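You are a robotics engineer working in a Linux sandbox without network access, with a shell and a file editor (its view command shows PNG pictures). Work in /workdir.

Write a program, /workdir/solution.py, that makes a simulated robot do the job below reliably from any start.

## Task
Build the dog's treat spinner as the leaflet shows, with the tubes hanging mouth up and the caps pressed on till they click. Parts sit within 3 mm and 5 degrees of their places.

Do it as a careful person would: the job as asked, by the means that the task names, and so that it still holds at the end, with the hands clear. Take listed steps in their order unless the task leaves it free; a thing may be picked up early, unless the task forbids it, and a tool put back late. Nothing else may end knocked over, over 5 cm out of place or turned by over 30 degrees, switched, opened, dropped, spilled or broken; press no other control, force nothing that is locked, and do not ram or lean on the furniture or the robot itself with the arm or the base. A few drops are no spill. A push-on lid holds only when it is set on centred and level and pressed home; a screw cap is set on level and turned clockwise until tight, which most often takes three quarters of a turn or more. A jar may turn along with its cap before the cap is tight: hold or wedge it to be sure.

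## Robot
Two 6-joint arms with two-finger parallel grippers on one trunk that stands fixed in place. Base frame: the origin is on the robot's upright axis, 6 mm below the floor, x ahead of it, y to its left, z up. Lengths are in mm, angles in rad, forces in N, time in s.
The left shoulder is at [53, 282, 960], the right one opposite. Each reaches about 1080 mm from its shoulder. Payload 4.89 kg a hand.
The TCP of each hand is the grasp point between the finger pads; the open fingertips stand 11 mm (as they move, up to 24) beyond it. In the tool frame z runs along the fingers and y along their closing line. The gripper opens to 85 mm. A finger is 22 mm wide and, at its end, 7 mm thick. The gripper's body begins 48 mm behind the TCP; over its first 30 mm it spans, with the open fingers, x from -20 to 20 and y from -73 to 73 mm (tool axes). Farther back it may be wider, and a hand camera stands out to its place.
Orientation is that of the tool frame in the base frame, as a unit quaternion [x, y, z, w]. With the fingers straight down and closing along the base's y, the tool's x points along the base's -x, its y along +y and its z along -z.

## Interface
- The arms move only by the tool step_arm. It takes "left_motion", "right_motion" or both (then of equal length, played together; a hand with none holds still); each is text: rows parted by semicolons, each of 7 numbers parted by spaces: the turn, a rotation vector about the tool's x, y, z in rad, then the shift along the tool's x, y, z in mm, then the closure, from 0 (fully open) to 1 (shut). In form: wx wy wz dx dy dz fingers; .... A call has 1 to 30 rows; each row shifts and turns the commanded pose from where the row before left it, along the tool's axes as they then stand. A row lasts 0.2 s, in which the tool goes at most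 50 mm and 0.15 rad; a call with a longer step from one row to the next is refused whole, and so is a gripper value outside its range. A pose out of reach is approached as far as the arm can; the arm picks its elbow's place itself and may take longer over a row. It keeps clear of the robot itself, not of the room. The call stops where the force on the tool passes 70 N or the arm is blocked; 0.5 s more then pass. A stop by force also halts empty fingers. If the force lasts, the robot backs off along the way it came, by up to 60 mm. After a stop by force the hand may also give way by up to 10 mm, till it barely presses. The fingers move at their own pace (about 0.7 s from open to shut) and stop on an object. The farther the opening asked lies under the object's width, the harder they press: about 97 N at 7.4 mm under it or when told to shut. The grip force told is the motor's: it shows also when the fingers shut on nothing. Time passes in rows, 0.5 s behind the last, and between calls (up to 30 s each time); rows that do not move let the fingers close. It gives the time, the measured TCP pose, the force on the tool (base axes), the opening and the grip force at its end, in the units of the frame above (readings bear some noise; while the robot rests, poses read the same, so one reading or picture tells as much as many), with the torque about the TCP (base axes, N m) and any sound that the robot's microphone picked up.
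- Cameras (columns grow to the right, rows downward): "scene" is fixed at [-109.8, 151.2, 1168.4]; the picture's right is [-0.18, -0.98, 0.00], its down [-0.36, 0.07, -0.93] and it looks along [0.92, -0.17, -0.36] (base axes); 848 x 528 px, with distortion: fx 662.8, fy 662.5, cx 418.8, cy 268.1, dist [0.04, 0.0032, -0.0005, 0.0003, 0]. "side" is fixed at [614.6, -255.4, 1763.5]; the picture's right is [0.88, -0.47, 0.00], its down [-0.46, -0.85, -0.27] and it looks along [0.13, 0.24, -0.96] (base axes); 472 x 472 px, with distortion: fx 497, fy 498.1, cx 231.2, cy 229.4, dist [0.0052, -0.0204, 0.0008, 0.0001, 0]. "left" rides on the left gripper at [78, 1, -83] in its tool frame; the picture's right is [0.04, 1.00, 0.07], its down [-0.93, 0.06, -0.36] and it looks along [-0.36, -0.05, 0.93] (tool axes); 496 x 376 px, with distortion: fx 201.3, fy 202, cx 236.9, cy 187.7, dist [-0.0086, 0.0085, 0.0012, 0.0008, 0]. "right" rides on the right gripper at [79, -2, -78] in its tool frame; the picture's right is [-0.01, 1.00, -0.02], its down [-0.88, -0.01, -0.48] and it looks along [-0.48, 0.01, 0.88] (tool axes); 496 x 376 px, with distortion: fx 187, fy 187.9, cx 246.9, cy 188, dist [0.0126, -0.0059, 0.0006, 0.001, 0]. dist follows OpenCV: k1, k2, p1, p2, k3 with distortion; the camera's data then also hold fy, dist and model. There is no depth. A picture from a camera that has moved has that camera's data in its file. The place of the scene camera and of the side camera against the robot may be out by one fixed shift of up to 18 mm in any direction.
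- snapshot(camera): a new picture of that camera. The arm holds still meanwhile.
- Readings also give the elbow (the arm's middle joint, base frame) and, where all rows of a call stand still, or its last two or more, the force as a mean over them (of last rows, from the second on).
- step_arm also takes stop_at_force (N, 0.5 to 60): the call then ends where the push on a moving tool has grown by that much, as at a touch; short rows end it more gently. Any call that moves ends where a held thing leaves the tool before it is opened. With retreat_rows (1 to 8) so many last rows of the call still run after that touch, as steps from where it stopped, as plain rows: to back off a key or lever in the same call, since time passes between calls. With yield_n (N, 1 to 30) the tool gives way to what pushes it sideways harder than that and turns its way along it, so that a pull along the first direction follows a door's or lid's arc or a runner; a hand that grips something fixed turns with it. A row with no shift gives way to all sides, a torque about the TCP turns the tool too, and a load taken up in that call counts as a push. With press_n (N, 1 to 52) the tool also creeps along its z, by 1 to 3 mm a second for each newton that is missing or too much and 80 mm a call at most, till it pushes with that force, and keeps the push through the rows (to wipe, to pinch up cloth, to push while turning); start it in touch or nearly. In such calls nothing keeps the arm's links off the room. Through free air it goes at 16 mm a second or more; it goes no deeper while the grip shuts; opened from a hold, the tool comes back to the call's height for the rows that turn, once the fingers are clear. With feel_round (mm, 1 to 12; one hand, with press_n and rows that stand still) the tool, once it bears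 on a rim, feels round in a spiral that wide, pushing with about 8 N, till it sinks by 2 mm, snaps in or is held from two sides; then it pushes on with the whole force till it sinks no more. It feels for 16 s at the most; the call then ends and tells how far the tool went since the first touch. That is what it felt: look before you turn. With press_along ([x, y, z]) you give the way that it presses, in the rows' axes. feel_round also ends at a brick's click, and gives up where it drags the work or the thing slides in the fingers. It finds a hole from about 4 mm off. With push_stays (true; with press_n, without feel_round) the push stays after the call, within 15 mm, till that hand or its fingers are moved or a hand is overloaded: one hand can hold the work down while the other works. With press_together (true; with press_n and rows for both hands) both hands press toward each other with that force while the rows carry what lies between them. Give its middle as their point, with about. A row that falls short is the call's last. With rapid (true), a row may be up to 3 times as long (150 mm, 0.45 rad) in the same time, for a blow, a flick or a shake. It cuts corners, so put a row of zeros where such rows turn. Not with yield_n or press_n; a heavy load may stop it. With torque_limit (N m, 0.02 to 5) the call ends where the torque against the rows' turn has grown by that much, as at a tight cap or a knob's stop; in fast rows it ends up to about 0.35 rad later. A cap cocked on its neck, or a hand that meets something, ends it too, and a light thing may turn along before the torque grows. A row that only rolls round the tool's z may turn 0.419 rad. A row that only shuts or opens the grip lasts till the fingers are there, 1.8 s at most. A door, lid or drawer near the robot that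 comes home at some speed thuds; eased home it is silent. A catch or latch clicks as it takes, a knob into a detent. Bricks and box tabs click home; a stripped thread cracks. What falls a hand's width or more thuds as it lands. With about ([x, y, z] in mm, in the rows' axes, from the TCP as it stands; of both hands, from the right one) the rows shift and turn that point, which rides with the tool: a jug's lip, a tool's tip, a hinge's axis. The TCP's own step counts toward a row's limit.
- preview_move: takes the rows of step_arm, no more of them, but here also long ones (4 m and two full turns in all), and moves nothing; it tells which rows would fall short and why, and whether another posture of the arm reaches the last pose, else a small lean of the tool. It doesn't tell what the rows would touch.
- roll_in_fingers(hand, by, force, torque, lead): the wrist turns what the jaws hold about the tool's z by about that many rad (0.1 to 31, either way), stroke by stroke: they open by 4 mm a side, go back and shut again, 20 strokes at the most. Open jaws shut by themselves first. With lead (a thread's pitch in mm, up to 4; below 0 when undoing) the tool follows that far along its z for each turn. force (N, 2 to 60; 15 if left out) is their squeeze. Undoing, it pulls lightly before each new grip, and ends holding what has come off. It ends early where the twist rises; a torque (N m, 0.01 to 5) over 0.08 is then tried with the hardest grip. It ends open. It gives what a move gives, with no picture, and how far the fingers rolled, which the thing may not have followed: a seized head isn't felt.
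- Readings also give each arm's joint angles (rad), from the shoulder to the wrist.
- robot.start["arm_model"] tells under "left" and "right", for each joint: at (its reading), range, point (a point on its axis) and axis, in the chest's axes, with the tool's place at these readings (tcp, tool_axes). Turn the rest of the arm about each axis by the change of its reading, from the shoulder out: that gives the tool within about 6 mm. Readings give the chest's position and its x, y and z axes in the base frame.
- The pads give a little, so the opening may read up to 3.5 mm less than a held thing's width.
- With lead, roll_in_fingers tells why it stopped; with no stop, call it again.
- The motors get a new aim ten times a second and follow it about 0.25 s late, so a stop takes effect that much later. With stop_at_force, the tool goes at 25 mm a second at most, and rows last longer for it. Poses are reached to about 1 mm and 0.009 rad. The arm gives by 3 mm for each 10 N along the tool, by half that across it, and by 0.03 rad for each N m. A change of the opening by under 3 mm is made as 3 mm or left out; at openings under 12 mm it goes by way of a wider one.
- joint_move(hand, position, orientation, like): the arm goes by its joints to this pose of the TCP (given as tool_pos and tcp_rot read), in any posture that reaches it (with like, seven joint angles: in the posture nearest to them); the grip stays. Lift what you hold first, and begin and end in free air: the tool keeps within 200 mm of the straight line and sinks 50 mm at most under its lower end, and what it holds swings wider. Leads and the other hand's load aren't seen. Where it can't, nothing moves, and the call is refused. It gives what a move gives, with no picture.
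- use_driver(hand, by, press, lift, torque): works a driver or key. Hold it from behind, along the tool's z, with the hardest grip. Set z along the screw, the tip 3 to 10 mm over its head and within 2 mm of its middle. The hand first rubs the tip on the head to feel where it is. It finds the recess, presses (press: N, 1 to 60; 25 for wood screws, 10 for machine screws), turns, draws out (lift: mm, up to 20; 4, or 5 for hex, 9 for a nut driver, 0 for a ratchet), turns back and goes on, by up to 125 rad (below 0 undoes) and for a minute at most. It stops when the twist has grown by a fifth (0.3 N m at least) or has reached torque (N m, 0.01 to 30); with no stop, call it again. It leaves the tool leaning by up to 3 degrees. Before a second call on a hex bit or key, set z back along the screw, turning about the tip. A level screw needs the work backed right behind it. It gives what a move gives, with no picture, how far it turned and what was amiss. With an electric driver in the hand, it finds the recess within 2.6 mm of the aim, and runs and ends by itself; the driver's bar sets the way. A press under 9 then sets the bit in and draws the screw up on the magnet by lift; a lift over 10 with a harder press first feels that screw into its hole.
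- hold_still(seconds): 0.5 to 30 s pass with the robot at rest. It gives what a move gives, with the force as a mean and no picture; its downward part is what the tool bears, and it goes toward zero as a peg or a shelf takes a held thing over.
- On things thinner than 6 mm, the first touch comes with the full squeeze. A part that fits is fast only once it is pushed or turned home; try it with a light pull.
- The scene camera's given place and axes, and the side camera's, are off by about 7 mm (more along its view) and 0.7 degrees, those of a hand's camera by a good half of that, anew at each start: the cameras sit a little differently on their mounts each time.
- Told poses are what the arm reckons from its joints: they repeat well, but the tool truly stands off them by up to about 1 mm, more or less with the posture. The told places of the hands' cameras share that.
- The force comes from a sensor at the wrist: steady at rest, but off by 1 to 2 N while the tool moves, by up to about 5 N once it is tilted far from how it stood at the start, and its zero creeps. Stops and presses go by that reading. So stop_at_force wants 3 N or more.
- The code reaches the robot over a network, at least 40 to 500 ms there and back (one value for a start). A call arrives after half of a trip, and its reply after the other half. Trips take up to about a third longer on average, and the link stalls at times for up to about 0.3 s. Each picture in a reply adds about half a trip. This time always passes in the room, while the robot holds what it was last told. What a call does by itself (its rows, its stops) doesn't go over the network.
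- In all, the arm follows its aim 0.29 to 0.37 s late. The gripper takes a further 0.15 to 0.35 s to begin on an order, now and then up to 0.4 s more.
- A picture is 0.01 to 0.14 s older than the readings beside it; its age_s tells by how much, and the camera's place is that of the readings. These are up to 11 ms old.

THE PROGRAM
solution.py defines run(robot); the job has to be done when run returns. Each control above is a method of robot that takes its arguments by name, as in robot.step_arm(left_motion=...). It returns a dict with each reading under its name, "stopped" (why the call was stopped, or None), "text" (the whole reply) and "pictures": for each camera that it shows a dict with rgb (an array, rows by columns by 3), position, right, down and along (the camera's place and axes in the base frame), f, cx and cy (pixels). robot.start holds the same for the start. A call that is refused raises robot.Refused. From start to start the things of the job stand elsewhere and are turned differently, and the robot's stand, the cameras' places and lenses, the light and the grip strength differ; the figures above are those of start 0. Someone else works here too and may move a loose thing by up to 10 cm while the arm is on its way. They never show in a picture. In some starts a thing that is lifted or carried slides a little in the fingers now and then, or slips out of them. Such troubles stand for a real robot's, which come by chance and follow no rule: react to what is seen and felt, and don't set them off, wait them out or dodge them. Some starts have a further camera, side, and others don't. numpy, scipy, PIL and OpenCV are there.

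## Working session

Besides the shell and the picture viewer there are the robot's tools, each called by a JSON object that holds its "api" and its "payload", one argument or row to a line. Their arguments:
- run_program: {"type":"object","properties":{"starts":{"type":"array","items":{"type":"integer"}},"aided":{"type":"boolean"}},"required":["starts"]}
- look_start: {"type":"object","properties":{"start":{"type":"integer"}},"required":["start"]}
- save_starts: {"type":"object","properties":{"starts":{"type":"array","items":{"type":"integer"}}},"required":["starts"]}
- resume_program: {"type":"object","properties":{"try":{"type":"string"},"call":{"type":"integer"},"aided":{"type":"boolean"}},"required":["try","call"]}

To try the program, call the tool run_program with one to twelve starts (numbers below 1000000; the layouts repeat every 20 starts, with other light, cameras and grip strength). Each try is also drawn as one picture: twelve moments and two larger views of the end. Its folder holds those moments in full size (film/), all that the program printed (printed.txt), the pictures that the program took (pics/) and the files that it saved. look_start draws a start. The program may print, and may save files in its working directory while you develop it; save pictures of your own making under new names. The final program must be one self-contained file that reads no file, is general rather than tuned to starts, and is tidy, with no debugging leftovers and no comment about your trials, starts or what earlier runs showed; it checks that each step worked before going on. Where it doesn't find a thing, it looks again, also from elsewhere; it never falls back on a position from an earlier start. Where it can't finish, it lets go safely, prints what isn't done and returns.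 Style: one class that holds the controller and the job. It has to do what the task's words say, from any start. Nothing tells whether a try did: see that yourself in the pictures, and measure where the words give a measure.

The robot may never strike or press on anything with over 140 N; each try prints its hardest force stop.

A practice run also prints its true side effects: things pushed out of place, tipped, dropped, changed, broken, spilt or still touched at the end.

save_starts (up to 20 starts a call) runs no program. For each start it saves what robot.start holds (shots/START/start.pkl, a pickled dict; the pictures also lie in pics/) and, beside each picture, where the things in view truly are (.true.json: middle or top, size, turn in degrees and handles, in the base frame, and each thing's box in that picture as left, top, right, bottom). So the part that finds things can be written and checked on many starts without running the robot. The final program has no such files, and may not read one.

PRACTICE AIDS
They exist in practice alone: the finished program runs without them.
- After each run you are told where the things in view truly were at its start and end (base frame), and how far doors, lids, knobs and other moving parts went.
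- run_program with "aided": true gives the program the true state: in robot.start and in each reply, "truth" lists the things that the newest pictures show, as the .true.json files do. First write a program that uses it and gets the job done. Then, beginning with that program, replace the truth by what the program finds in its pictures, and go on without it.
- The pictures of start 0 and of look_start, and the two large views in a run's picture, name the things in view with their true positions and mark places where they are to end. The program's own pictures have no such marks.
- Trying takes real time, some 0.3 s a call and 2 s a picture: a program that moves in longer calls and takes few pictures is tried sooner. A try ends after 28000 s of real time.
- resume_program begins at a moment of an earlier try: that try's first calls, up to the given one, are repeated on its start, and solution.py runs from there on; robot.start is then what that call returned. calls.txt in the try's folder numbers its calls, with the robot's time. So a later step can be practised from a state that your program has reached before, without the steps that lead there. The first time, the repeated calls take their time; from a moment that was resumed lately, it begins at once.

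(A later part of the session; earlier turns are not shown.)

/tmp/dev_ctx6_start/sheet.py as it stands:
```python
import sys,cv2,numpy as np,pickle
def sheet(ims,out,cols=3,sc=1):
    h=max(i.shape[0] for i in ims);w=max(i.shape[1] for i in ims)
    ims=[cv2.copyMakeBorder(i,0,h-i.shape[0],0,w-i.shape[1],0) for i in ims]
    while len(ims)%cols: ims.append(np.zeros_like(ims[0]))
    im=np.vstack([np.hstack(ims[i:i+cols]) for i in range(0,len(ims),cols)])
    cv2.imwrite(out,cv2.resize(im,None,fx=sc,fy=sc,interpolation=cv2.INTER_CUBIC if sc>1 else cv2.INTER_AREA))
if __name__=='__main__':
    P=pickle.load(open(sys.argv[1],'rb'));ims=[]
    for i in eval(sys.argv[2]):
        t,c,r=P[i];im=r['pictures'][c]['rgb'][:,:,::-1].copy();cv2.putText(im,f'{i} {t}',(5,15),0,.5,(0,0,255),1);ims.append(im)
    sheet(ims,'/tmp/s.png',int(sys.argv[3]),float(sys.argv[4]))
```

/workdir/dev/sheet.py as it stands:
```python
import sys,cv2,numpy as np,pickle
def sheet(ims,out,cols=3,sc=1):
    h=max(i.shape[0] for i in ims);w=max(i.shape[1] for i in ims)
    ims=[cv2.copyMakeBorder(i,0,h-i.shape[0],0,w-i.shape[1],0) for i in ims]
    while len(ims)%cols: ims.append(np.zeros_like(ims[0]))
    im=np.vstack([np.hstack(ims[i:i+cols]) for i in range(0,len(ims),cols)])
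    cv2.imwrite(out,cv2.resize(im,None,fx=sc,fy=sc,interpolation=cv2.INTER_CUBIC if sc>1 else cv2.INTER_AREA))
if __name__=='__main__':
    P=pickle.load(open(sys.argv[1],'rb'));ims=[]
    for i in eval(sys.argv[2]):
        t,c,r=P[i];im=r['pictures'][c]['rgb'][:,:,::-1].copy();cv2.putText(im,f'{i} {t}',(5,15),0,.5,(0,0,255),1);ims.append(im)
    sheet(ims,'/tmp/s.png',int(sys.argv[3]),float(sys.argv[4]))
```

{"api": "run_program", "payload": {
  "starts": [210,211,212,213,214,215,216,217,218,219]
}}

```text
start 210: the program ran to its end; ended at 720 s after 372 calls; force stops 0; side effects: none; picture: runs/029_start210/film.png
truly, at the start (base frame, mm): 
truly, at the end (base frame, mm): 
Setback: a post slipped out of the fingers.
The spinner is built.

start 211: the program ran to its end; ended at 822 s after 391 calls; force stops 0; side effects: none; picture: runs/029_start211/film.png
truly, at the start (base frame, mm): spinner base middle [821.0, 4.0, 760.0], turned -91.0 degrees; forked post middle [649.0, 220.0, 752.0], turned -7.0 degrees; forked post middle [655.0, 362.0, 752.0], turned 8.0 degrees; forked post middle [810.0, 223.0, 752.0], turned 6.0 degrees; forked post middle [788.0, 301.0, 752.0], turned -13.0 degrees; treat tube middle [878.0, -261.0, 787.0], turned 150.0 degrees; treat tube middle [694.0, -235.0, 787.0], turned 27.0 degrees; treat tube middle [595.0, -316.0, 787.0], turned -171.0 degrees; keeper cap middle [602.0, 71.0, 752.0], turned 90.0 degrees; keeper cap middle [668.0, 150.0, 752.0], turned -11.0 degrees; keeper cap middle [624.0, -148.0, 752.0], turned 42.0 degrees; keeper cap middle [779.0, -327.0, 752.0], turned -27.0 degrees; paw balm tin middle [691.0, -366.0, 758.0], turned -123.0 degrees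; ear wipes box middle [803.0, -424.0, 756.0], turned -55.0 degrees; puppy chews box middle [648.0, -523.0, 770.0], turned -45.0 degrees
truly, at the end (base frame, mm): spinner base middle [821.0, 4.0, 760.0], turned -91.0 degrees; forked post middle [819.0, -125.0, 816.0], turned -91.0 degrees; forked post middle [820.0, -39.0, 816.0], turned -91.0 degrees; forked post middle [823.0, 133.0, 816.0], turned -91.0 degrees; forked post middle [822.0, 47.0, 816.0], turned -91.0 degrees; treat tube middle [822.0, 88.0, 837.0], turned -91.0 degrees; treat tube middle [821.0, 4.0, 837.0], turned 89.0 degrees; treat tube middle [819.0, -81.0, 837.0], turned -91.0 degrees; keeper cap middle [822.0, 47.0, 876.0], turned 89.0 degrees; keeper cap middle [823.0, 133.0, 876.0], turned -90.0 degrees; keeper cap middle [819.0, -125.0, 876.0], turned 89.0 degrees; keeper cap middle [820.0, -39.0, 876.0], turned -91.0 degrees; puppy chews box middle [648.0, -523.0, 770.0], turned -45.0 degrees; paw balm tin middle [691.0, -366.0, 758.0], turned -123.0 degrees
Setback: a post is no longer where it was.
The spinner is built.

start 212: the program ran to its end; ended at 815 s after 354 calls; force stops 0; side effects: none; picture: runs/029_start212/film.png
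truly, at the start (base frame, mm): 
truly, at the end (base frame, mm): 
truly, parts that move: shelter carton back bottom flap turns from 90 (shut) to 0 (open) degrees: 0 at the start, 0 to 0 on the way, 0 at the end; shelter carton front bottom flap turns from 90 (shut) to 0 (open) degrees: 0 at the start, 0 to 0 on the way, 0 at the end; shelter carton right bottom flap turns from 90 (shut) to 0 (open) degrees: -0 at the start, -0 to -0 on the way, -0 at the end
The spinner is built.

start 213: the program ran to its end; ended at 621 s after 315 calls; force stops 0; side effects: none; picture: runs/029_start213/film.png
truly, at the start (base frame, mm): spinner base middle [730.0, 106.0, 762.0], turned 109.0 degrees; forked post middle [561.0, 310.0, 755.0], turned 1.0 degrees; forked post middle [566.0, 391.0, 755.0], turned -3.0 degrees; forked post middle [710.0, 317.0, 755.0], turned -8.0 degrees; forked post middle [715.0, 387.0, 755.0], turned -7.0 degrees; treat tube middle [738.0, -124.0, 788.0], turned 46.0 degrees; treat tube middle [725.0, -281.0, 788.0], turned 81.0 degrees; treat tube middle [534.0, -120.0, 788.0], turned 108.0 degrees; keeper cap middle [570.0, 213.0, 755.0], turned 59.0 degrees; keeper cap middle [592.0, -133.0, 755.0], turned -31.0 degrees; keeper cap middle [570.0, 92.0, 755.0], turned -46.0 degrees; keeper cap middle [561.0, -213.0, 755.0], turned -61.0 degrees; paw balm tin middle [630.0, -345.0, 760.0], turned -121.0 degrees; leaflet middle [925.0, 222.0, 878.0], turned -83.0 degrees; ear wipes box middle [808.0, -328.0, 759.0], turned -95.0 degrees; puppy chews box middle [694.0, -442.0, 763.0], turned -27.0 degrees
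truly, at the end (base frame, mm): spinner base middle [737.0, 103.0, 762.0], turned 108.0 degrees; forked post middle [775.0, -14.0, 815.0], turned -72.0 degrees; forked post middle [749.0, 64.0, 815.0], turned -72.0 degrees; forked post middle [698.0, 220.0, 815.0], turned -72.0 degrees; forked post middle [724.0, 142.0, 815.0], turned -72.0 degrees; treat tube middle [711.0, 182.0, 836.0], turned 108.0 degrees; treat tube middle [737.0, 103.0, 836.0], turned 107.0 degrees; treat tube middle [763.0, 25.0, 836.0], turned 108.0 degrees; keeper cap middle [749.0, 64.0, 873.0], turned 108.0 degrees; keeper cap middle [775.0, -14.0, 873.0], turned -72.0 degrees; keeper cap middle [724.0, 142.0, 873.0], turned -72.0 degrees; keeper cap middle [698.0, 220.0, 873.0], turned -72.0 degrees; paw balm tin middle [630.0, -345.0, 760.0], turned -121.0 degrees; puppy chews box middle [694.0, -442.0, 763.0], turned -27.0 degrees; shelter carton left bottom flap middle [613.0, -674.0, 754.0], turned to 0.0 degrees (shut 90.0, open 0.0)
truly, parts that move: shelter carton left bottom flap turns from 90 (shut) to 0 (open) degrees: 0 at the start, 0 to 0 on the way, 0 at the end; shelter carton left top flap turns from 90 (shut) to 0 (open) degrees: 0 at the start, 0 to 0 on the way, 0 at the end; shelter carton front bottom flap turns from 90 (shut) to 0 (open) degrees: 0 at the start, 0 to 0 on the way, 0 at the end
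Setback: a post does not seem to sit right.
The spinner is built.

start 214: the program ran to its end; ended at 807 s after 378 calls; force stops 0; side effects: none; picture: runs/029_start214/film.png
truly, at the start (base frame, mm): spinner base middle [913.0, 31.0, 754.0], turned 94.0 degrees; forked post middle [752.0, 216.0, 746.0], turned -2.0 degrees; forked post middle [762.0, 361.0, 746.0], turned -2.0 degrees; forked post middle [896.0, 252.0, 746.0], turned 8.0 degrees; forked post middle [926.0, 347.0, 746.0], turned -15.0 degrees; treat tube middle [700.0, -293.0, 780.0], turned 147.0 degrees; treat tube middle [928.0, -282.0, 780.0], turned 66.0 degrees; treat tube middle [816.0, -182.0, 780.0], turned 167.0 degrees; keeper cap middle [690.0, -160.0, 746.0], turned -130.0 degrees; keeper cap middle [691.0, -2.0, 746.0], turned 171.0 degrees; keeper cap middle [745.0, -126.0, 746.0], turned 69.0 degrees; keeper cap middle [847.0, -271.0, 746.0], turned -116.0 degrees
truly, at the end (base frame, mm): spinner base middle [911.0, 32.0, 754.0], turned 94.0 degrees; forked post middle [915.0, -10.0, 809.0], turned -86.0 degrees; forked post middle [921.0, -94.0, 809.0], turned -86.0 degrees; forked post middle [908.0, 74.0, 809.0], turned -86.0 degrees; forked post middle [902.0, 159.0, 809.0], turned -85.0 degrees; treat tube middle [904.0, 118.0, 830.0], turned 95.0 degrees; treat tube middle [911.0, 33.0, 830.0], turned 95.0 degrees; treat tube middle [918.0, -52.0, 830.0], turned -85.0 degrees; keeper cap middle [915.0, -10.0, 868.0], turned -86.0 degrees; keeper cap middle [902.0, 159.0, 868.0], turned 94.0 degrees; keeper cap middle [908.0, 74.0, 868.0], turned 94.0 degrees; keeper cap middle [921.0, -94.0, 868.0], turned 94.0 degrees; puppy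 chews box middle [699.0, -543.0, 753.0], turned -120.0 degrees
truly, parts that move: shelter carton back bottom flap turns from 90 (shut) to 0 (open) degrees: 0 at the start, 0 to 0 on the way, 0 at the end; shelter carton left bottom flap turns from 90 (shut) to 0 (open) degrees: 0 at the start, 0 to 0 on the way, 0 at the end; shelter carton front bottom flap turns from 90 (shut) to 0 (open) degrees: 0 at the start, 0 to 0 on the way, 0 at the end
Setback: a post slipped out of the fingers.
The spinner is built.

start 215: the program ran to its end; ended at 905 s after 422 calls; force stops 0; side effects: none; picture: runs/029_start215/film.png
truly, at the start (base frame, mm): spinner base middle [705.0, -48.0, 764.0], turned -104.0 degrees; forked post middle [613.0, 202.0, 756.0], turned -18.0 degrees; forked post middle [569.0, 316.0, 756.0], turned 7.0 degrees; forked post middle [774.0, 206.0, 756.0], turned -6.0 degrees; forked post middle [731.0, 327.0, 756.0], turned -14.0 degrees; treat tube middle [580.0, -237.0, 788.0], turned 18.0 degrees; treat tube middle [663.0, -320.0, 788.0], turned 105.0 degrees; treat tube middle [523.0, -350.0, 788.0], turned -11.0 degrees; keeper cap middle [625.0, 142.0, 756.0], turned -105.0 degrees; keeper cap middle [531.0, 21.0, 756.0], turned 146.0 degrees; keeper cap middle [554.0, -165.0, 756.0], turned -169.0 degrees; keeper cap middle [818.0, -85.0, 756.0], turned 180.0 degrees; paw balm tin middle [642.0, -456.0, 762.0], turned -117.0 degrees; ear wipes box middle [728.0, -412.0, 760.0], turned -104.0 degrees; puppy chews box middle [582.0, -527.0, 791.0], turned -100.0 degrees; kitten pate tin middle [709.0, -539.0, 764.0], turned -60.0 degrees
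truly, at the end (base frame, mm): spinner base middle [705.0, -48.0, 764.0], turned -104.0 degrees; forked post middle [695.0, -86.0, 815.0], turned -104.0 degrees; forked post middle [676.0, -164.0, 815.0], turned -104.0 degrees; forked post middle [715.0, -9.0, 815.0], turned -104.0 degrees; forked post middle [734.0, 68.0, 815.0], turned -104.0 degrees; treat tube middle [724.0, 30.0, 835.0], turned 76.0 degrees; treat tube middle [705.0, -48.0, 835.0], turned 76.0 degrees; treat tube middle [686.0, -124.0, 835.0], turned 77.0 degrees; keeper cap middle [734.0, 68.0, 871.0], turned -104.0 degrees; keeper cap middle [715.0, -9.0, 871.0], turned 76.0 degrees; keeper cap middle [695.0, -86.0, 871.0], turned -104.0 degrees; keeper cap middle [676.0, -164.0, 871.0], turned -104.0 degrees; puppy chews box middle [582.0, -527.0, 791.0], turned -100.0 degrees; paw balm tin middle [642.0, -456.0, 762.0], turned -117.0 degrees; shelter carton left bottom flap middle [527.0, -704.0, 756.0], turned to 0.0 degrees (shut 90.0, open 0.0); shelter carton front bottom flap middle [520.0, -738.0, 749.0], turned to 0.0 degrees (shut 90.0, open 0.0)
truly, parts that move: shelter carton left bottom flap turns from 90 (shut) to 0 (open) degrees: 0 at the start, 0 to 0 on the way, 0 at the end; shelter carton front bottom flap turns from 90 (shut) to 0 (open) degrees: 0 at the start, 0 to 0 on the way, 0 at the end; shelter carton left wall turns from 90 (shut) to 0 (open) degrees: 2 at the start, 2 to 2 on the way, 2 at the end
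Setback: a cap is no longer where it was.
The spinner is built.

start 216: the program ran to its end; ended at 795 s after 393 calls; force stops 0; side effects: none; picture: runs/029_start216/film.png
truly, at the start (base frame, mm): spinner base middle [821.0, 30.0, 748.0], turned -88.0 degrees; forked post middle [668.0, 228.0, 741.0], turned -5.0 degrees; forked post middle [686.0, 303.0, 741.0], turned -7.0 degrees; forked post middle [813.0, 230.0, 741.0], turned -9.0 degrees; forked post middle [830.0, 390.0, 741.0], turned 31.0 degrees; treat tube middle [848.0, -265.0, 771.0], turned 49.0 degrees; treat tube middle [709.0, -289.0, 771.0], turned -64.0 degrees; treat tube middle [751.0, -200.0, 771.0], turned -83.0 degrees; keeper cap middle [642.0, 424.0, 741.0], turned 34.0 degrees; keeper cap middle [597.0, 124.0, 741.0], turned 144.0 degrees; keeper cap middle [826.0, -175.0, 741.0], turned 177.0 degrees; keeper cap middle [660.0, -44.0, 741.0], turned 165.0 degrees; paw balm tin middle [731.0, -443.0, 746.0], turned -62.0 degrees; ear wipes box middle [853.0, -355.0, 755.0], turned 35.0 degrees; puppy chews box middle [722.0, -534.0, 750.0], turned -74.0 degrees; kitten pate tin middle [813.0, -479.0, 748.0], turned 132.0 degrees
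truly, at the end (base frame, mm): spinner base middle [817.0, 33.0, 748.0], turned -89.0 degrees; forked post middle [819.0, -80.0, 796.0], turned -89.0 degrees; forked post middle [818.0, -5.0, 796.0], turned -89.0 degrees; forked post middle [817.0, 70.0, 796.0], turned -89.0 degrees; forked post middle [816.0, 145.0, 796.0], turned -89.0 degrees; treat tube middle [817.0, 107.0, 815.0], turned 90.0 degrees; treat tube middle [818.0, 32.0, 815.0], turned -90.0 degrees; treat tube middle [819.0, -42.0, 815.0], turned -89.0 degrees; keeper cap middle [817.0, 70.0, 849.0], turned 91.0 degrees; keeper cap middle [819.0, -80.0, 849.0], turned 91.0 degrees; keeper cap middle [818.0, -5.0, 849.0], turned 91.0 degrees; keeper cap middle [816.0, 145.0, 849.0], turned 91.0 degrees
truly, parts that move: shelter carton left bottom flap turns from 90 (shut) to 0 (open) degrees: 0 at the start, 0 to 0 on the way, 0 at the end; kitchen scale tare button slides from 0 (shut) to 2 (open) mm: -0 at the start, -0 to -0 on the way, -0 at the end
Setback: a tube is no longer where it was.
The spinner is built.

start 217: the program ran to its end; ended at 816 s after 434 calls; force stops 0; side effects: none; picture: runs/029_start217/film.png
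truly, at the start (base frame, mm): spinner base middle [748.0, 45.0, 760.0], turned -83.0 degrees; forked post middle [613.0, 228.0, 753.0], turned 7.0 degrees; forked post middle [587.0, 323.0, 753.0], turned 21.0 degrees; forked post middle [763.0, 254.0, 753.0], turned 10.0 degrees; forked post middle [738.0, 367.0, 753.0], turned -14.0 degrees; treat tube middle [676.0, -254.0, 786.0], turned 28.0 degrees; treat tube middle [809.0, -253.0, 786.0], turned 90.0 degrees; treat tube middle [734.0, -318.0, 786.0], turned -75.0 degrees; keeper cap middle [633.0, 58.0, 753.0], turned 135.0 degrees; keeper cap middle [637.0, -154.0, 753.0], turned -45.0 degrees; keeper cap middle [596.0, -36.0, 753.0], turned 139.0 degrees; keeper cap middle [564.0, 69.0, 753.0], turned -16.0 degrees; paw balm tin middle [627.0, -398.0, 759.0], turned -32.0 degrees; ear wipes box middle [809.0, -425.0, 780.0], turned -121.0 degrees; puppy chews box middle [590.0, -517.0, 761.0], turned -102.0 degrees; kitten pate tin middle [795.0, -554.0, 759.0], turned -55.0 degrees
truly, at the end (base frame, mm): spinner base middle [773.0, -47.0, 760.0], turned -82.0 degrees; forked post middle [792.0, -170.0, 814.0], turned -82.0 degrees; forked post middle [755.0, 76.0, 814.0], turned -82.0 degrees; forked post middle [779.0, -88.0, 814.0], turned -82.0 degrees; forked post middle [767.0, -6.0, 814.0], turned -81.0 degrees; treat tube middle [761.0, 35.0, 835.0], turned 99.0 degrees; treat tube middle [773.0, -47.0, 835.0], turned 98.0 degrees; treat tube middle [785.0, -128.0, 835.0], turned -81.0 degrees; keeper cap middle [779.0, -88.0, 872.0], turned 98.0 degrees; keeper cap middle [755.0, 76.0, 872.0], turned -82.0 degrees; keeper cap middle [767.0, -6.0, 872.0], turned 98.0 degrees; keeper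 cap middle [792.0, -170.0, 872.0], turned -82.0 degrees; puppy chews box middle [590.0, -517.0, 761.0], turned -102.0 degrees; paw balm tin middle [627.0, -398.0, 759.0], turned -32.0 degrees; shelter carton left bottom flap middle [592.0, -655.0, 752.0], turned to 0.0 degrees (shut 90.0, open 0.0); shelter carton front bottom flap middle [578.0, -688.0, 745.0], turned to 0.0 degrees (shut 90.0, open 0.0)
truly, parts that move: shelter carton left bottom flap turns from 90 (shut) to 0 (open) degrees: 0 at the start, 0 to 0 on the way, 0 at the end; shelter carton front bottom flap turns from 90 (shut) to 0 (open) degrees: 0 at the start, 0 to 0 on the way, 0 at the end
Setback: a post slipped out of the fingers.
The spinner is built.

start 218: the program ran to its end; ended at 745 s after 363 calls; force stops 0; side effects: none; picture: runs/029_start218/film.png
truly, at the start (base frame, mm): spinner base middle [806.0, 3.0, 764.0], turned -83.0 degrees; forked post middle [639.0, 235.0, 756.0], turned 25.0 degrees; forked post middle [620.0, 333.0, 756.0], turned -28.0 degrees; forked post middle [818.0, 239.0, 756.0], turned 16.0 degrees; forked post middle [778.0, 342.0, 756.0], turned 4.0 degrees; treat tube middle [638.0, -260.0, 790.0], turned -146.0 degrees; treat tube middle [801.0, -327.0, 790.0], turned 0.0 degrees; treat tube middle [904.0, -260.0, 790.0], turned 105.0 degrees; keeper cap middle [628.0, 173.0, 756.0], turned -68.0 degrees; keeper cap middle [660.0, -30.0, 756.0], turned 77.0 degrees; keeper cap middle [626.0, -68.0, 756.0], turned 75.0 degrees; keeper cap middle [765.0, -223.0, 756.0], turned 88.0 degrees; paw balm tin middle [711.0, -420.0, 762.0], turned -143.0 degrees
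truly, at the end (base frame, mm): spinner base middle [806.0, 3.0, 764.0], turned -83.0 degrees; forked post middle [811.0, -38.0, 818.0], turned -83.0 degrees; forked post middle [822.0, -121.0, 818.0], turned -83.0 degrees; forked post middle [801.0, 44.0, 818.0], turned -83.0 degrees; forked post middle [790.0, 127.0, 818.0], turned -83.0 degrees; treat tube middle [795.0, 85.0, 839.0], turned -83.0 degrees; treat tube middle [806.0, 3.0, 839.0], turned 97.0 degrees; treat tube middle [816.0, -80.0, 839.0], turned 97.0 degrees; keeper cap middle [790.0, 127.0, 876.0], turned -83.0 degrees; keeper cap middle [822.0, -121.0, 876.0], turned 97.0 degrees; keeper cap middle [801.0, 44.0, 876.0], turned 97.0 degrees; keeper cap middle [811.0, -38.0, 876.0], turned 97.0 degrees
The spinner is built.

start 219: the program ran to its end; ended at 775 s after 379 calls; force stops 0; side effects: none; picture: runs/029_start219/film.png
truly, at the start (base frame, mm): spinner base middle [807.0, -23.0, 747.0], turned -75.0 degrees; forked post middle [622.0, 216.0, 739.0], turned -13.0 degrees; forked post middle [646.0, 368.0, 739.0], turned -3.0 degrees; forked post middle [781.0, 234.0, 739.0], turned -3.0 degrees; forked post middle [756.0, 312.0, 739.0], turned 14.0 degrees; treat tube middle [853.0, -319.0, 773.0], turned 64.0 degrees; treat tube middle [694.0, -300.0, 773.0], turned -20.0 degrees; treat tube middle [619.0, -216.0, 773.0], turned 8.0 degrees; keeper cap middle [592.0, -33.0, 739.0], turned -8.0 degrees; keeper cap middle [619.0, 147.0, 739.0], turned -179.0 degrees; keeper cap middle [672.0, -1.0, 739.0], turned -144.0 degrees; keeper cap middle [893.0, -233.0, 739.0], turned -78.0 degrees; paw balm tin middle [735.0, -374.0, 746.0], turned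 -47.0 degrees; leaflet middle [986.0, 183.0, 863.0], turned -83.0 degrees; ear wipes box middle [877.0, -408.0, 742.0], turned -61.0 degrees; puppy chews box middle [681.0, -506.0, 746.0], turned -107.0 degrees
truly, at the end (base frame, mm): spinner base middle [808.0, -23.0, 747.0], turned -75.0 degrees; forked post middle [840.0, -143.0, 801.0], turned -75.0 degrees; forked post middle [818.0, -63.0, 801.0], turned -75.0 degrees; forked post middle [797.0, 17.0, 801.0], turned -75.0 degrees; forked post middle [776.0, 98.0, 801.0], turned -75.0 degrees; treat tube middle [786.0, 58.0, 821.0], turned 105.0 degrees; treat tube middle [808.0, -23.0, 821.0], turned 105.0 degrees; treat tube middle [829.0, -103.0, 821.0], turned 104.0 degrees; keeper cap middle [776.0, 98.0, 859.0], turned -75.0 degrees; keeper cap middle [818.0, -63.0, 859.0], turned 105.0 degrees; keeper cap middle [797.0, 17.0, 859.0], turned -75.0 degrees; keeper cap middle [840.0, -143.0, 859.0], turned -74.0 degrees; puppy chews box middle [681.0, -506.0, 746.0], turned -107.0 degrees
truly, parts that move: shelter carton left bottom flap turns from 90 (shut) to 0 (open) degrees: 0 at the start, 0 to 0 on the way, 0 at the end
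The spinner is built.
```

```bash
cd /workdir && cat dev/ends.py; ls runs/029_start213 runs/029_start213/film; ls runs/029_start213/pics | wc -l; cat runs/029_start217/printed.txt
```

```text
import sys,glob,cv2,numpy as np
sys.path.insert(0,'/workdir/dev')
from sheet import sheet
ims=[]
for d in sorted(glob.glob(f'/workdir/runs/{sys.argv[1]}*')):
    P=sorted(glob.glob(d+'/pics/*.png'),key=lambda p:int(p.split('/')[-1].split('_')[0]));F=sorted(glob.glob(d+'/film/*'))
    print(d,len(P),P[-4:][0].split('/')[-1],F[-1].split('/')[-1],len(open(d+'/calls.txt').readlines()))
    im=cv2.imread(P[-int(sys.argv[2])]);im=cv2.resize(im[::-1,::-1][:330,60:440],None,fx=1.05,fy=1.05);cv2.putText(im,d[-3:],(5,20),0,.7,(0,0,255),2);ims.append(im)
sheet(ims,'/tmp/s.png',4,1)
runs/029_start213:
calls.txt
film
film.png
pics
printed.txt
solution.py

runs/029_start213/film:
00_0s.png
01_28s.png
02_55s.png
03_94s.png
04_123s.png
05_161s.png
06_198s.png
07_265s.png
08_340s.png
09_423s.png
10_524s.png
11_621s.png
208
Setback: a post slipped out of the fingers.
The spinner is built.
```

```bash
cd /workdir && python3 dev/ends.py 029 4; python3 -c "
from PIL import Image; print(Image.open('/tmp/s.png').size)"
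```

```text
/workdir/runs/029_start210 120 410_left.png 11_720s.png 372
/workdir/runs/029_start211 127 432_left.png 11_822s.png 391
/workdir/runs/029_start212 107 393_right.png 11_815s.png 354
/workdir/runs/029_start213 104 349_left.png 11_621s.png 315
/workdir/runs/029_start214 119 421_left.png 11_807s.png 378
/workdir/runs/029_start215 134 463_right.png 11_905s.png 422
/workdir/runs/029_start216 124 433_left.png 11_795s.png 393
/workdir/runs/029_start217 140 474_right.png 11_816s.png 434
/workdir/runs/029_start218 112 401_left.png 11_745s.png 363
/workdir/runs/029_start219 117 418_right.png 11_775s.png 379
(1596, 1038)
```

View /tmp/s.png

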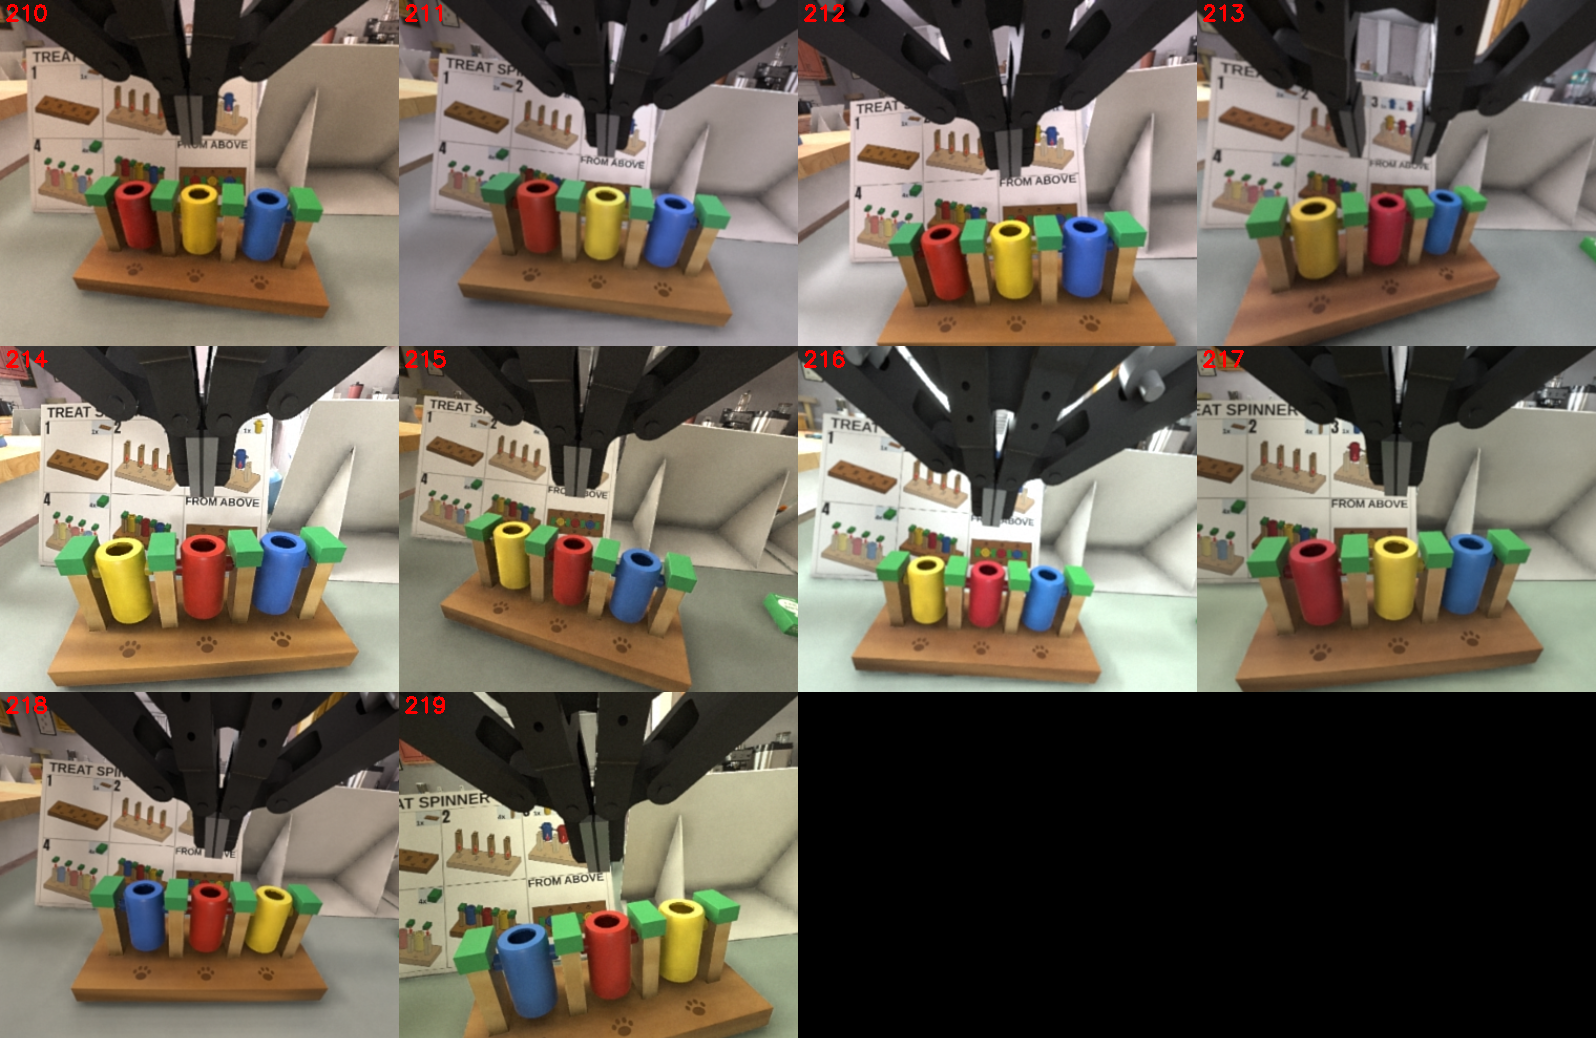

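View /workdir/runs/029_start217/film.png

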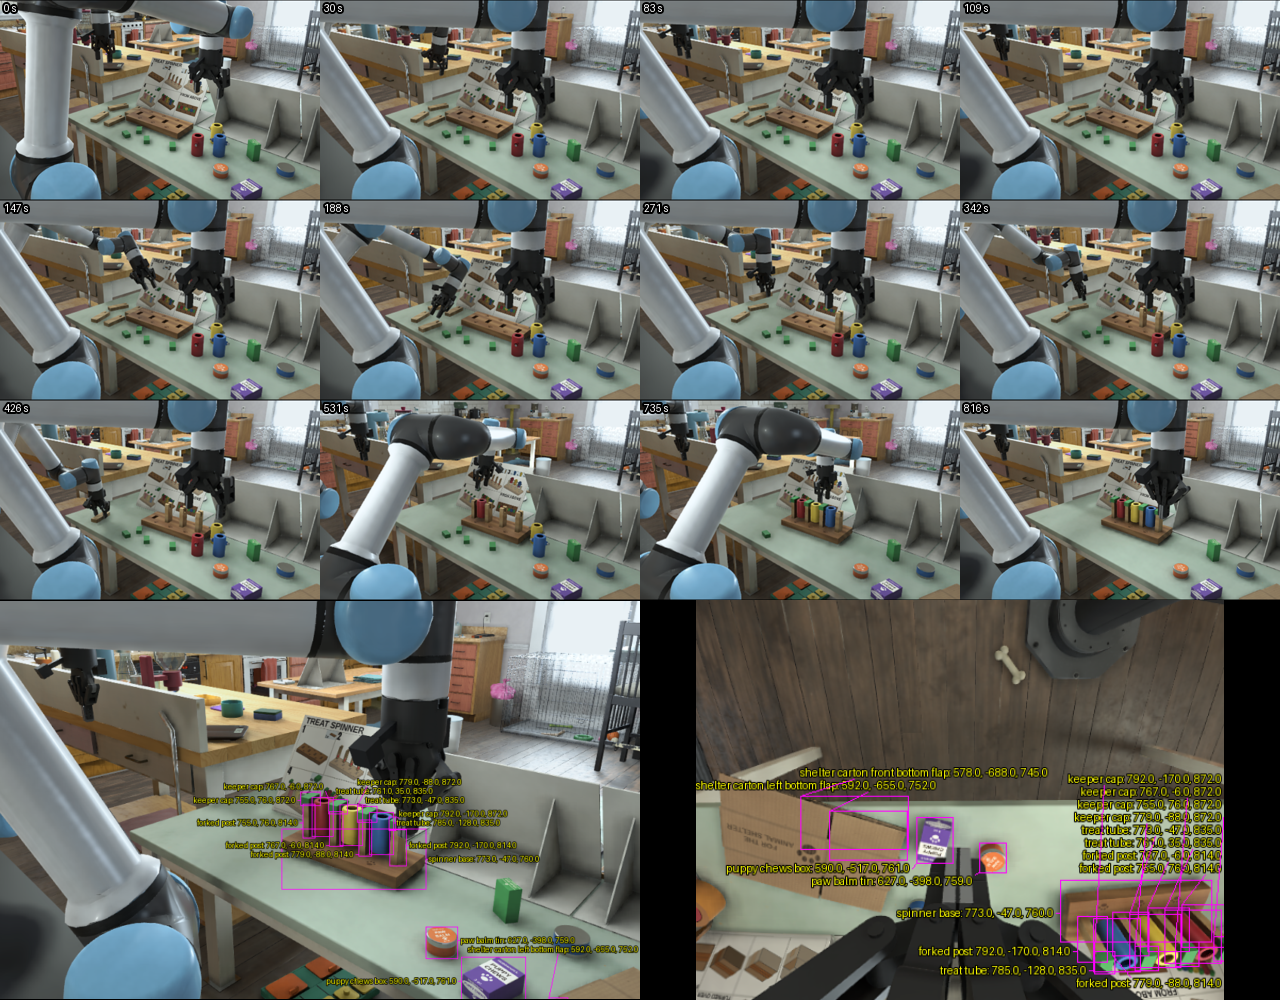

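```bash
cd /workdir && head -c 1500 runs/029_start217/calls.txt; echo ...; awk '{print}' runs/029_start217/calls.txt | cut -c1-150 | sed -n '20,75p'; ls runs/029_start217/pics/*.png | head -30 | xargs -n1 basename | tr '\n' ' '
```

```text
1 1.5 s step_arm
2 3.1 s step_arm
3 3.2 s snapshot
4 3.4 s snapshot
5 8.0 s step_arm
6 9.5 s step_arm
7 9.6 s snapshot
8 12.3 s step_arm
9 12.4 s snapshot
10 15.0 s step_arm
11 15.1 s snapshot
12 19.9 s step_arm
13 20.0 s snapshot
14 22.2 s step_arm
15 22.3 s snapshot
16 26.8 s step_arm
17 26.9 s snapshot
18 30.1 s step_arm
19 30.2 s snapshot
20 32.6 s step_arm
21 32.6 s snapshot
22 35.5 s step_arm
23 35.5 s snapshot
24 39.5 s step_arm
25 43.2 s step_arm
26 43.2 s snapshot
27 45.2 s step_arm
28 45.3 s snapshot
29 47.1 s step_arm
30 47.2 s snapshot
31 51.2 s step_arm
32 51.3 s snapshot
33 53.5 s step_arm
34 53.5 s snapshot
35 58.1 s step_arm
36 58.2 s snapshot
37 61.4 s step_arm
38 61.4 s snapshot
39 64.0 s step_arm
40 64.1 s snapshot
41 66.7 s step_arm
42 66.8 s snapshot
43 82.9 s step_arm
44 84.4 s step_arm
45 86.5 s step_arm
46 86.5 s snapshot
47 91.1 s step_arm
48 91.2 s snapshot
49 95.2 s step_arm
50 96.8 s step_arm
51 96.9 s snapshot
52 99.3 s step_arm
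53 101.4 s step_arm
54 101.5 s snapshot
55 103.3 s step_arm
56 103.3 s snapshot
57 105.3 s step_arm
58 105.4 s snapshot
59 108.7 s step_arm
60 111.7 s step_arm
61 111.8 s snapshot
62 114.3 s step_arm
63 114.4 s snapshot
64 117.0 s step_arm
65 117.1 s snapshot
66 119.7 s step_arm
67 123.7 s step_arm
68 123.8 s snapshot
69 126.7 s step_arm
70 126.7 s snapshot
71 128.5 s step_arm
72 128.6 s snapshot
73 132.6 s step_arm
74 132.6 s snapshot
75 147.2 s step_arm
76 151.2 s step_arm
77 151.3 s snapshot
78 156.1 s step_arm
79 156.2...
20 32.6 s step_arm
21 32.6 s snapshot
22 35.5 s step_arm
23 35.5 s snapshot
24 39.5 s step_arm
25 43.2 s step_arm
26 43.2 s snapshot
27 45.2 s step_arm
28 45.3 s snapshot
29 47.1 s step_arm
30 47.2 s snapshot
31 51.2 s step_arm
32 51.3 s snapshot
33 53.5 s step_arm
34 53.5 s snapshot
35 58.1 s step_arm
36 58.2 s snapshot
37 61.4 s step_arm
38 61.4 s snapshot
39 64.0 s step_arm
40 64.1 s snapshot
41 66.7 s step_arm
42 66.8 s snapshot
43 82.9 s step_arm
44 84.4 s step_arm
45 86.5 s step_arm
46 86.5 s snapshot
47 91.1 s step_arm
48 91.2 s snapshot
49 95.2 s step_arm
50 96.8 s step_arm
51 96.9 s snapshot
52 99.3 s step_arm
53 101.4 s step_arm
54 101.5 s snapshot
55 103.3 s step_arm
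56 103.3 s snapshot
57 105.3 s step_arm
58 105.4 s snapshot
59 108.7 s step_arm
60 111.7 s step_arm
61 111.8 s snapshot
62 114.3 s step_arm
63 114.4 s snapshot
64 117.0 s step_arm
65 117.1 s snapshot
66 119.7 s step_arm
67 123.7 s step_arm
68 123.8 s snapshot
69 126.7 s step_arm
70 126.7 s snapshot
71 128.5 s step_arm
72 128.6 s snapshot
73 132.6 s step_arm
74 132.6 s snapshot
75 147.2 s step_arm
000_left.png 000_right.png 000_scene.png 000_side.png 003_left.png 004_right.png 008_left.png 010_left.png 013_left.png 015_left.png 018_left.png 020_left.png 023_left.png 025_left.png 028_left.png 032_right.png 034_right.png 036_right.png 039_right.png 041_right.png 044_right.png 046_right.png 049_right.png 051_right.png 056_left.png 059_left.png 063_left.png 066_left.png 069_left.png 071_left.png 
```

```bash
cd /workdir && grep -n "def \|^class " solution.py | sed -n '40,200p'
```

```text
434:def mask_robot(view):
445:def neutral_colour(view, points=None):
457:def find_colours(view, neutral):
470:def grid_over(frame, low, high, step):
476:def filled(views, colour, points):
488:def silhouette(view, body):
499:def unexplained(view, colour, parts, scale):
514:def spill(views, part, known, scale):
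524:def vote(views, maps, points):
534:def find_rectangles(fill, grid, size, count, least):
558:def trace_edges(view, part, scale, blockers, reach, masked):
604:def settle(slopes, traces, spread, so_far, search):
633:def fit_edges(views, parts, scale, shift, tilt, blockers=(), axes=np.eye(3), masked=True, grow=0.0, fixes=None):
677:def match_leaflet(views, leaflets, step):
700:def refine_leaflet(views, leaflet, rise):
712:def read_order(view, leaflet):
727:class Setback(Exception):
731:class TreatSpinner:
734:    def __init__(self, robot):
762:    def tool(self, hand):
766:    def opening(self, hand):
769:    def force(self, hand):
772:    def play(self, hand, poses, **options):
800:    def glide(self, hand, goal, stride=45.0, **options):
804:    def set_opening(self, hand, opening):
808:    def furniture(self, snug=False):
821:    def solids(self, parts, skip=None):
824:    def obstacles(self):
829:    def clearance(self, hand, poses, spheres, bodies, other_arm=True):
846:    def load_spheres(self, hand):
854:    def route(self, hand, goal):
879:    def travel(self, hand, goal):
886:    def travel_to_best(self, hand, poses, costs, margin):
903:    def park(self, hand, work=(0, 0, 0)):
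911:    def face(self, hand, target, distance, twist=0.0, swing=(0, 0, 0)):
924:    def look(self, hand):
928:    def prepare(self, hand, picture):
945:    def work_area(self, height, step):
949:    def seat(self, kind, index):
957:    def seated(self, kind, index):
960:    def assembly(self, without=None):
963:    def find_base(self, views):
973:    def find_leaflet(self, views):
984:    def survey(self):
1000:    def take_base(self, fit):
1004:    def circle(self, hand, target, count):
1015:    def calibrate(self):
1046:    def track_base(self, views):
1053:    def locate_base(self, views):
1066:    def locate(self, part, view, gripped=False):
1068:        def fitted(pose, yaw):
1084:    def fit_held(self, view, in_tool, doubt):
1092:    def locate_held(self, view):
1108:    def find_mounted(self, place, views):
1118:    def inspect(self):
1131:    def look_over_table(self, hand, aside):
1141:    def find_table_end(self, views):
1150:    def find_resting(self, views, kind, colour, count):
1175:    def find_spots(self, views, kind, colour):
1194:    def find_fallen(self, views, kind, colour, spot):
1201:        def fitted(pose, shift, tilt):
1220:    def find_clutter(self, views):
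1242:    def missing(self, kind, colour):
1247:    def take_stock(self, views):
1255:    def search(self, views, kind, colour):
1272:    def scan(self, aside):
1285:    def lowest_point(self, hand, pose):
1289:    def above(self, hand, pose):
1301:    def rate_poses(self, hand, poses, width, lift, skip=None, snug=False):
1326:    def rate_holds(self, hand, part, poses, grips, width, snug):
1335:    def before(self, kind, pose, grip, opening):
1340:    def rate_grips(self, part, pose, chosen=True, snug=False):
1351:    def rate_mounting(self, part, place):
1361:    def free_poses(self, part, faces):
1375:    def plan(self, parts, place, snug):
1377:        def choose(costs, layover=None):
1401:    def plan_push(self, part):
1435:    def lower(self, hand, goal, stride=5.0):
1440:    def rise(self, hand, lift):
1447:    def move_fingers(self, hand, opening):
1451:    def pick(self, plan):
1478:    def let_go(self):
1494:    def lay_down(self, pose):
1507:    def push(self, part):
1516:    def mounting_pose(self, place):
1526:    def line_up(self, place):
1550:    def insert(self, place):
1568:    def press(self, place):
1604:    def places(self):
1609:    def mount(self, place):
1632:    def straighten(self, place):
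1647:    def put_aside(self):
1657:    def free_hands(self):
1670:    def undone(self):
1675:    def work(self, setbacks):
1698:    def withdraw(self):
1704:    def give_up(self):
1715:    def build(self):
1732:def run(robot):
```

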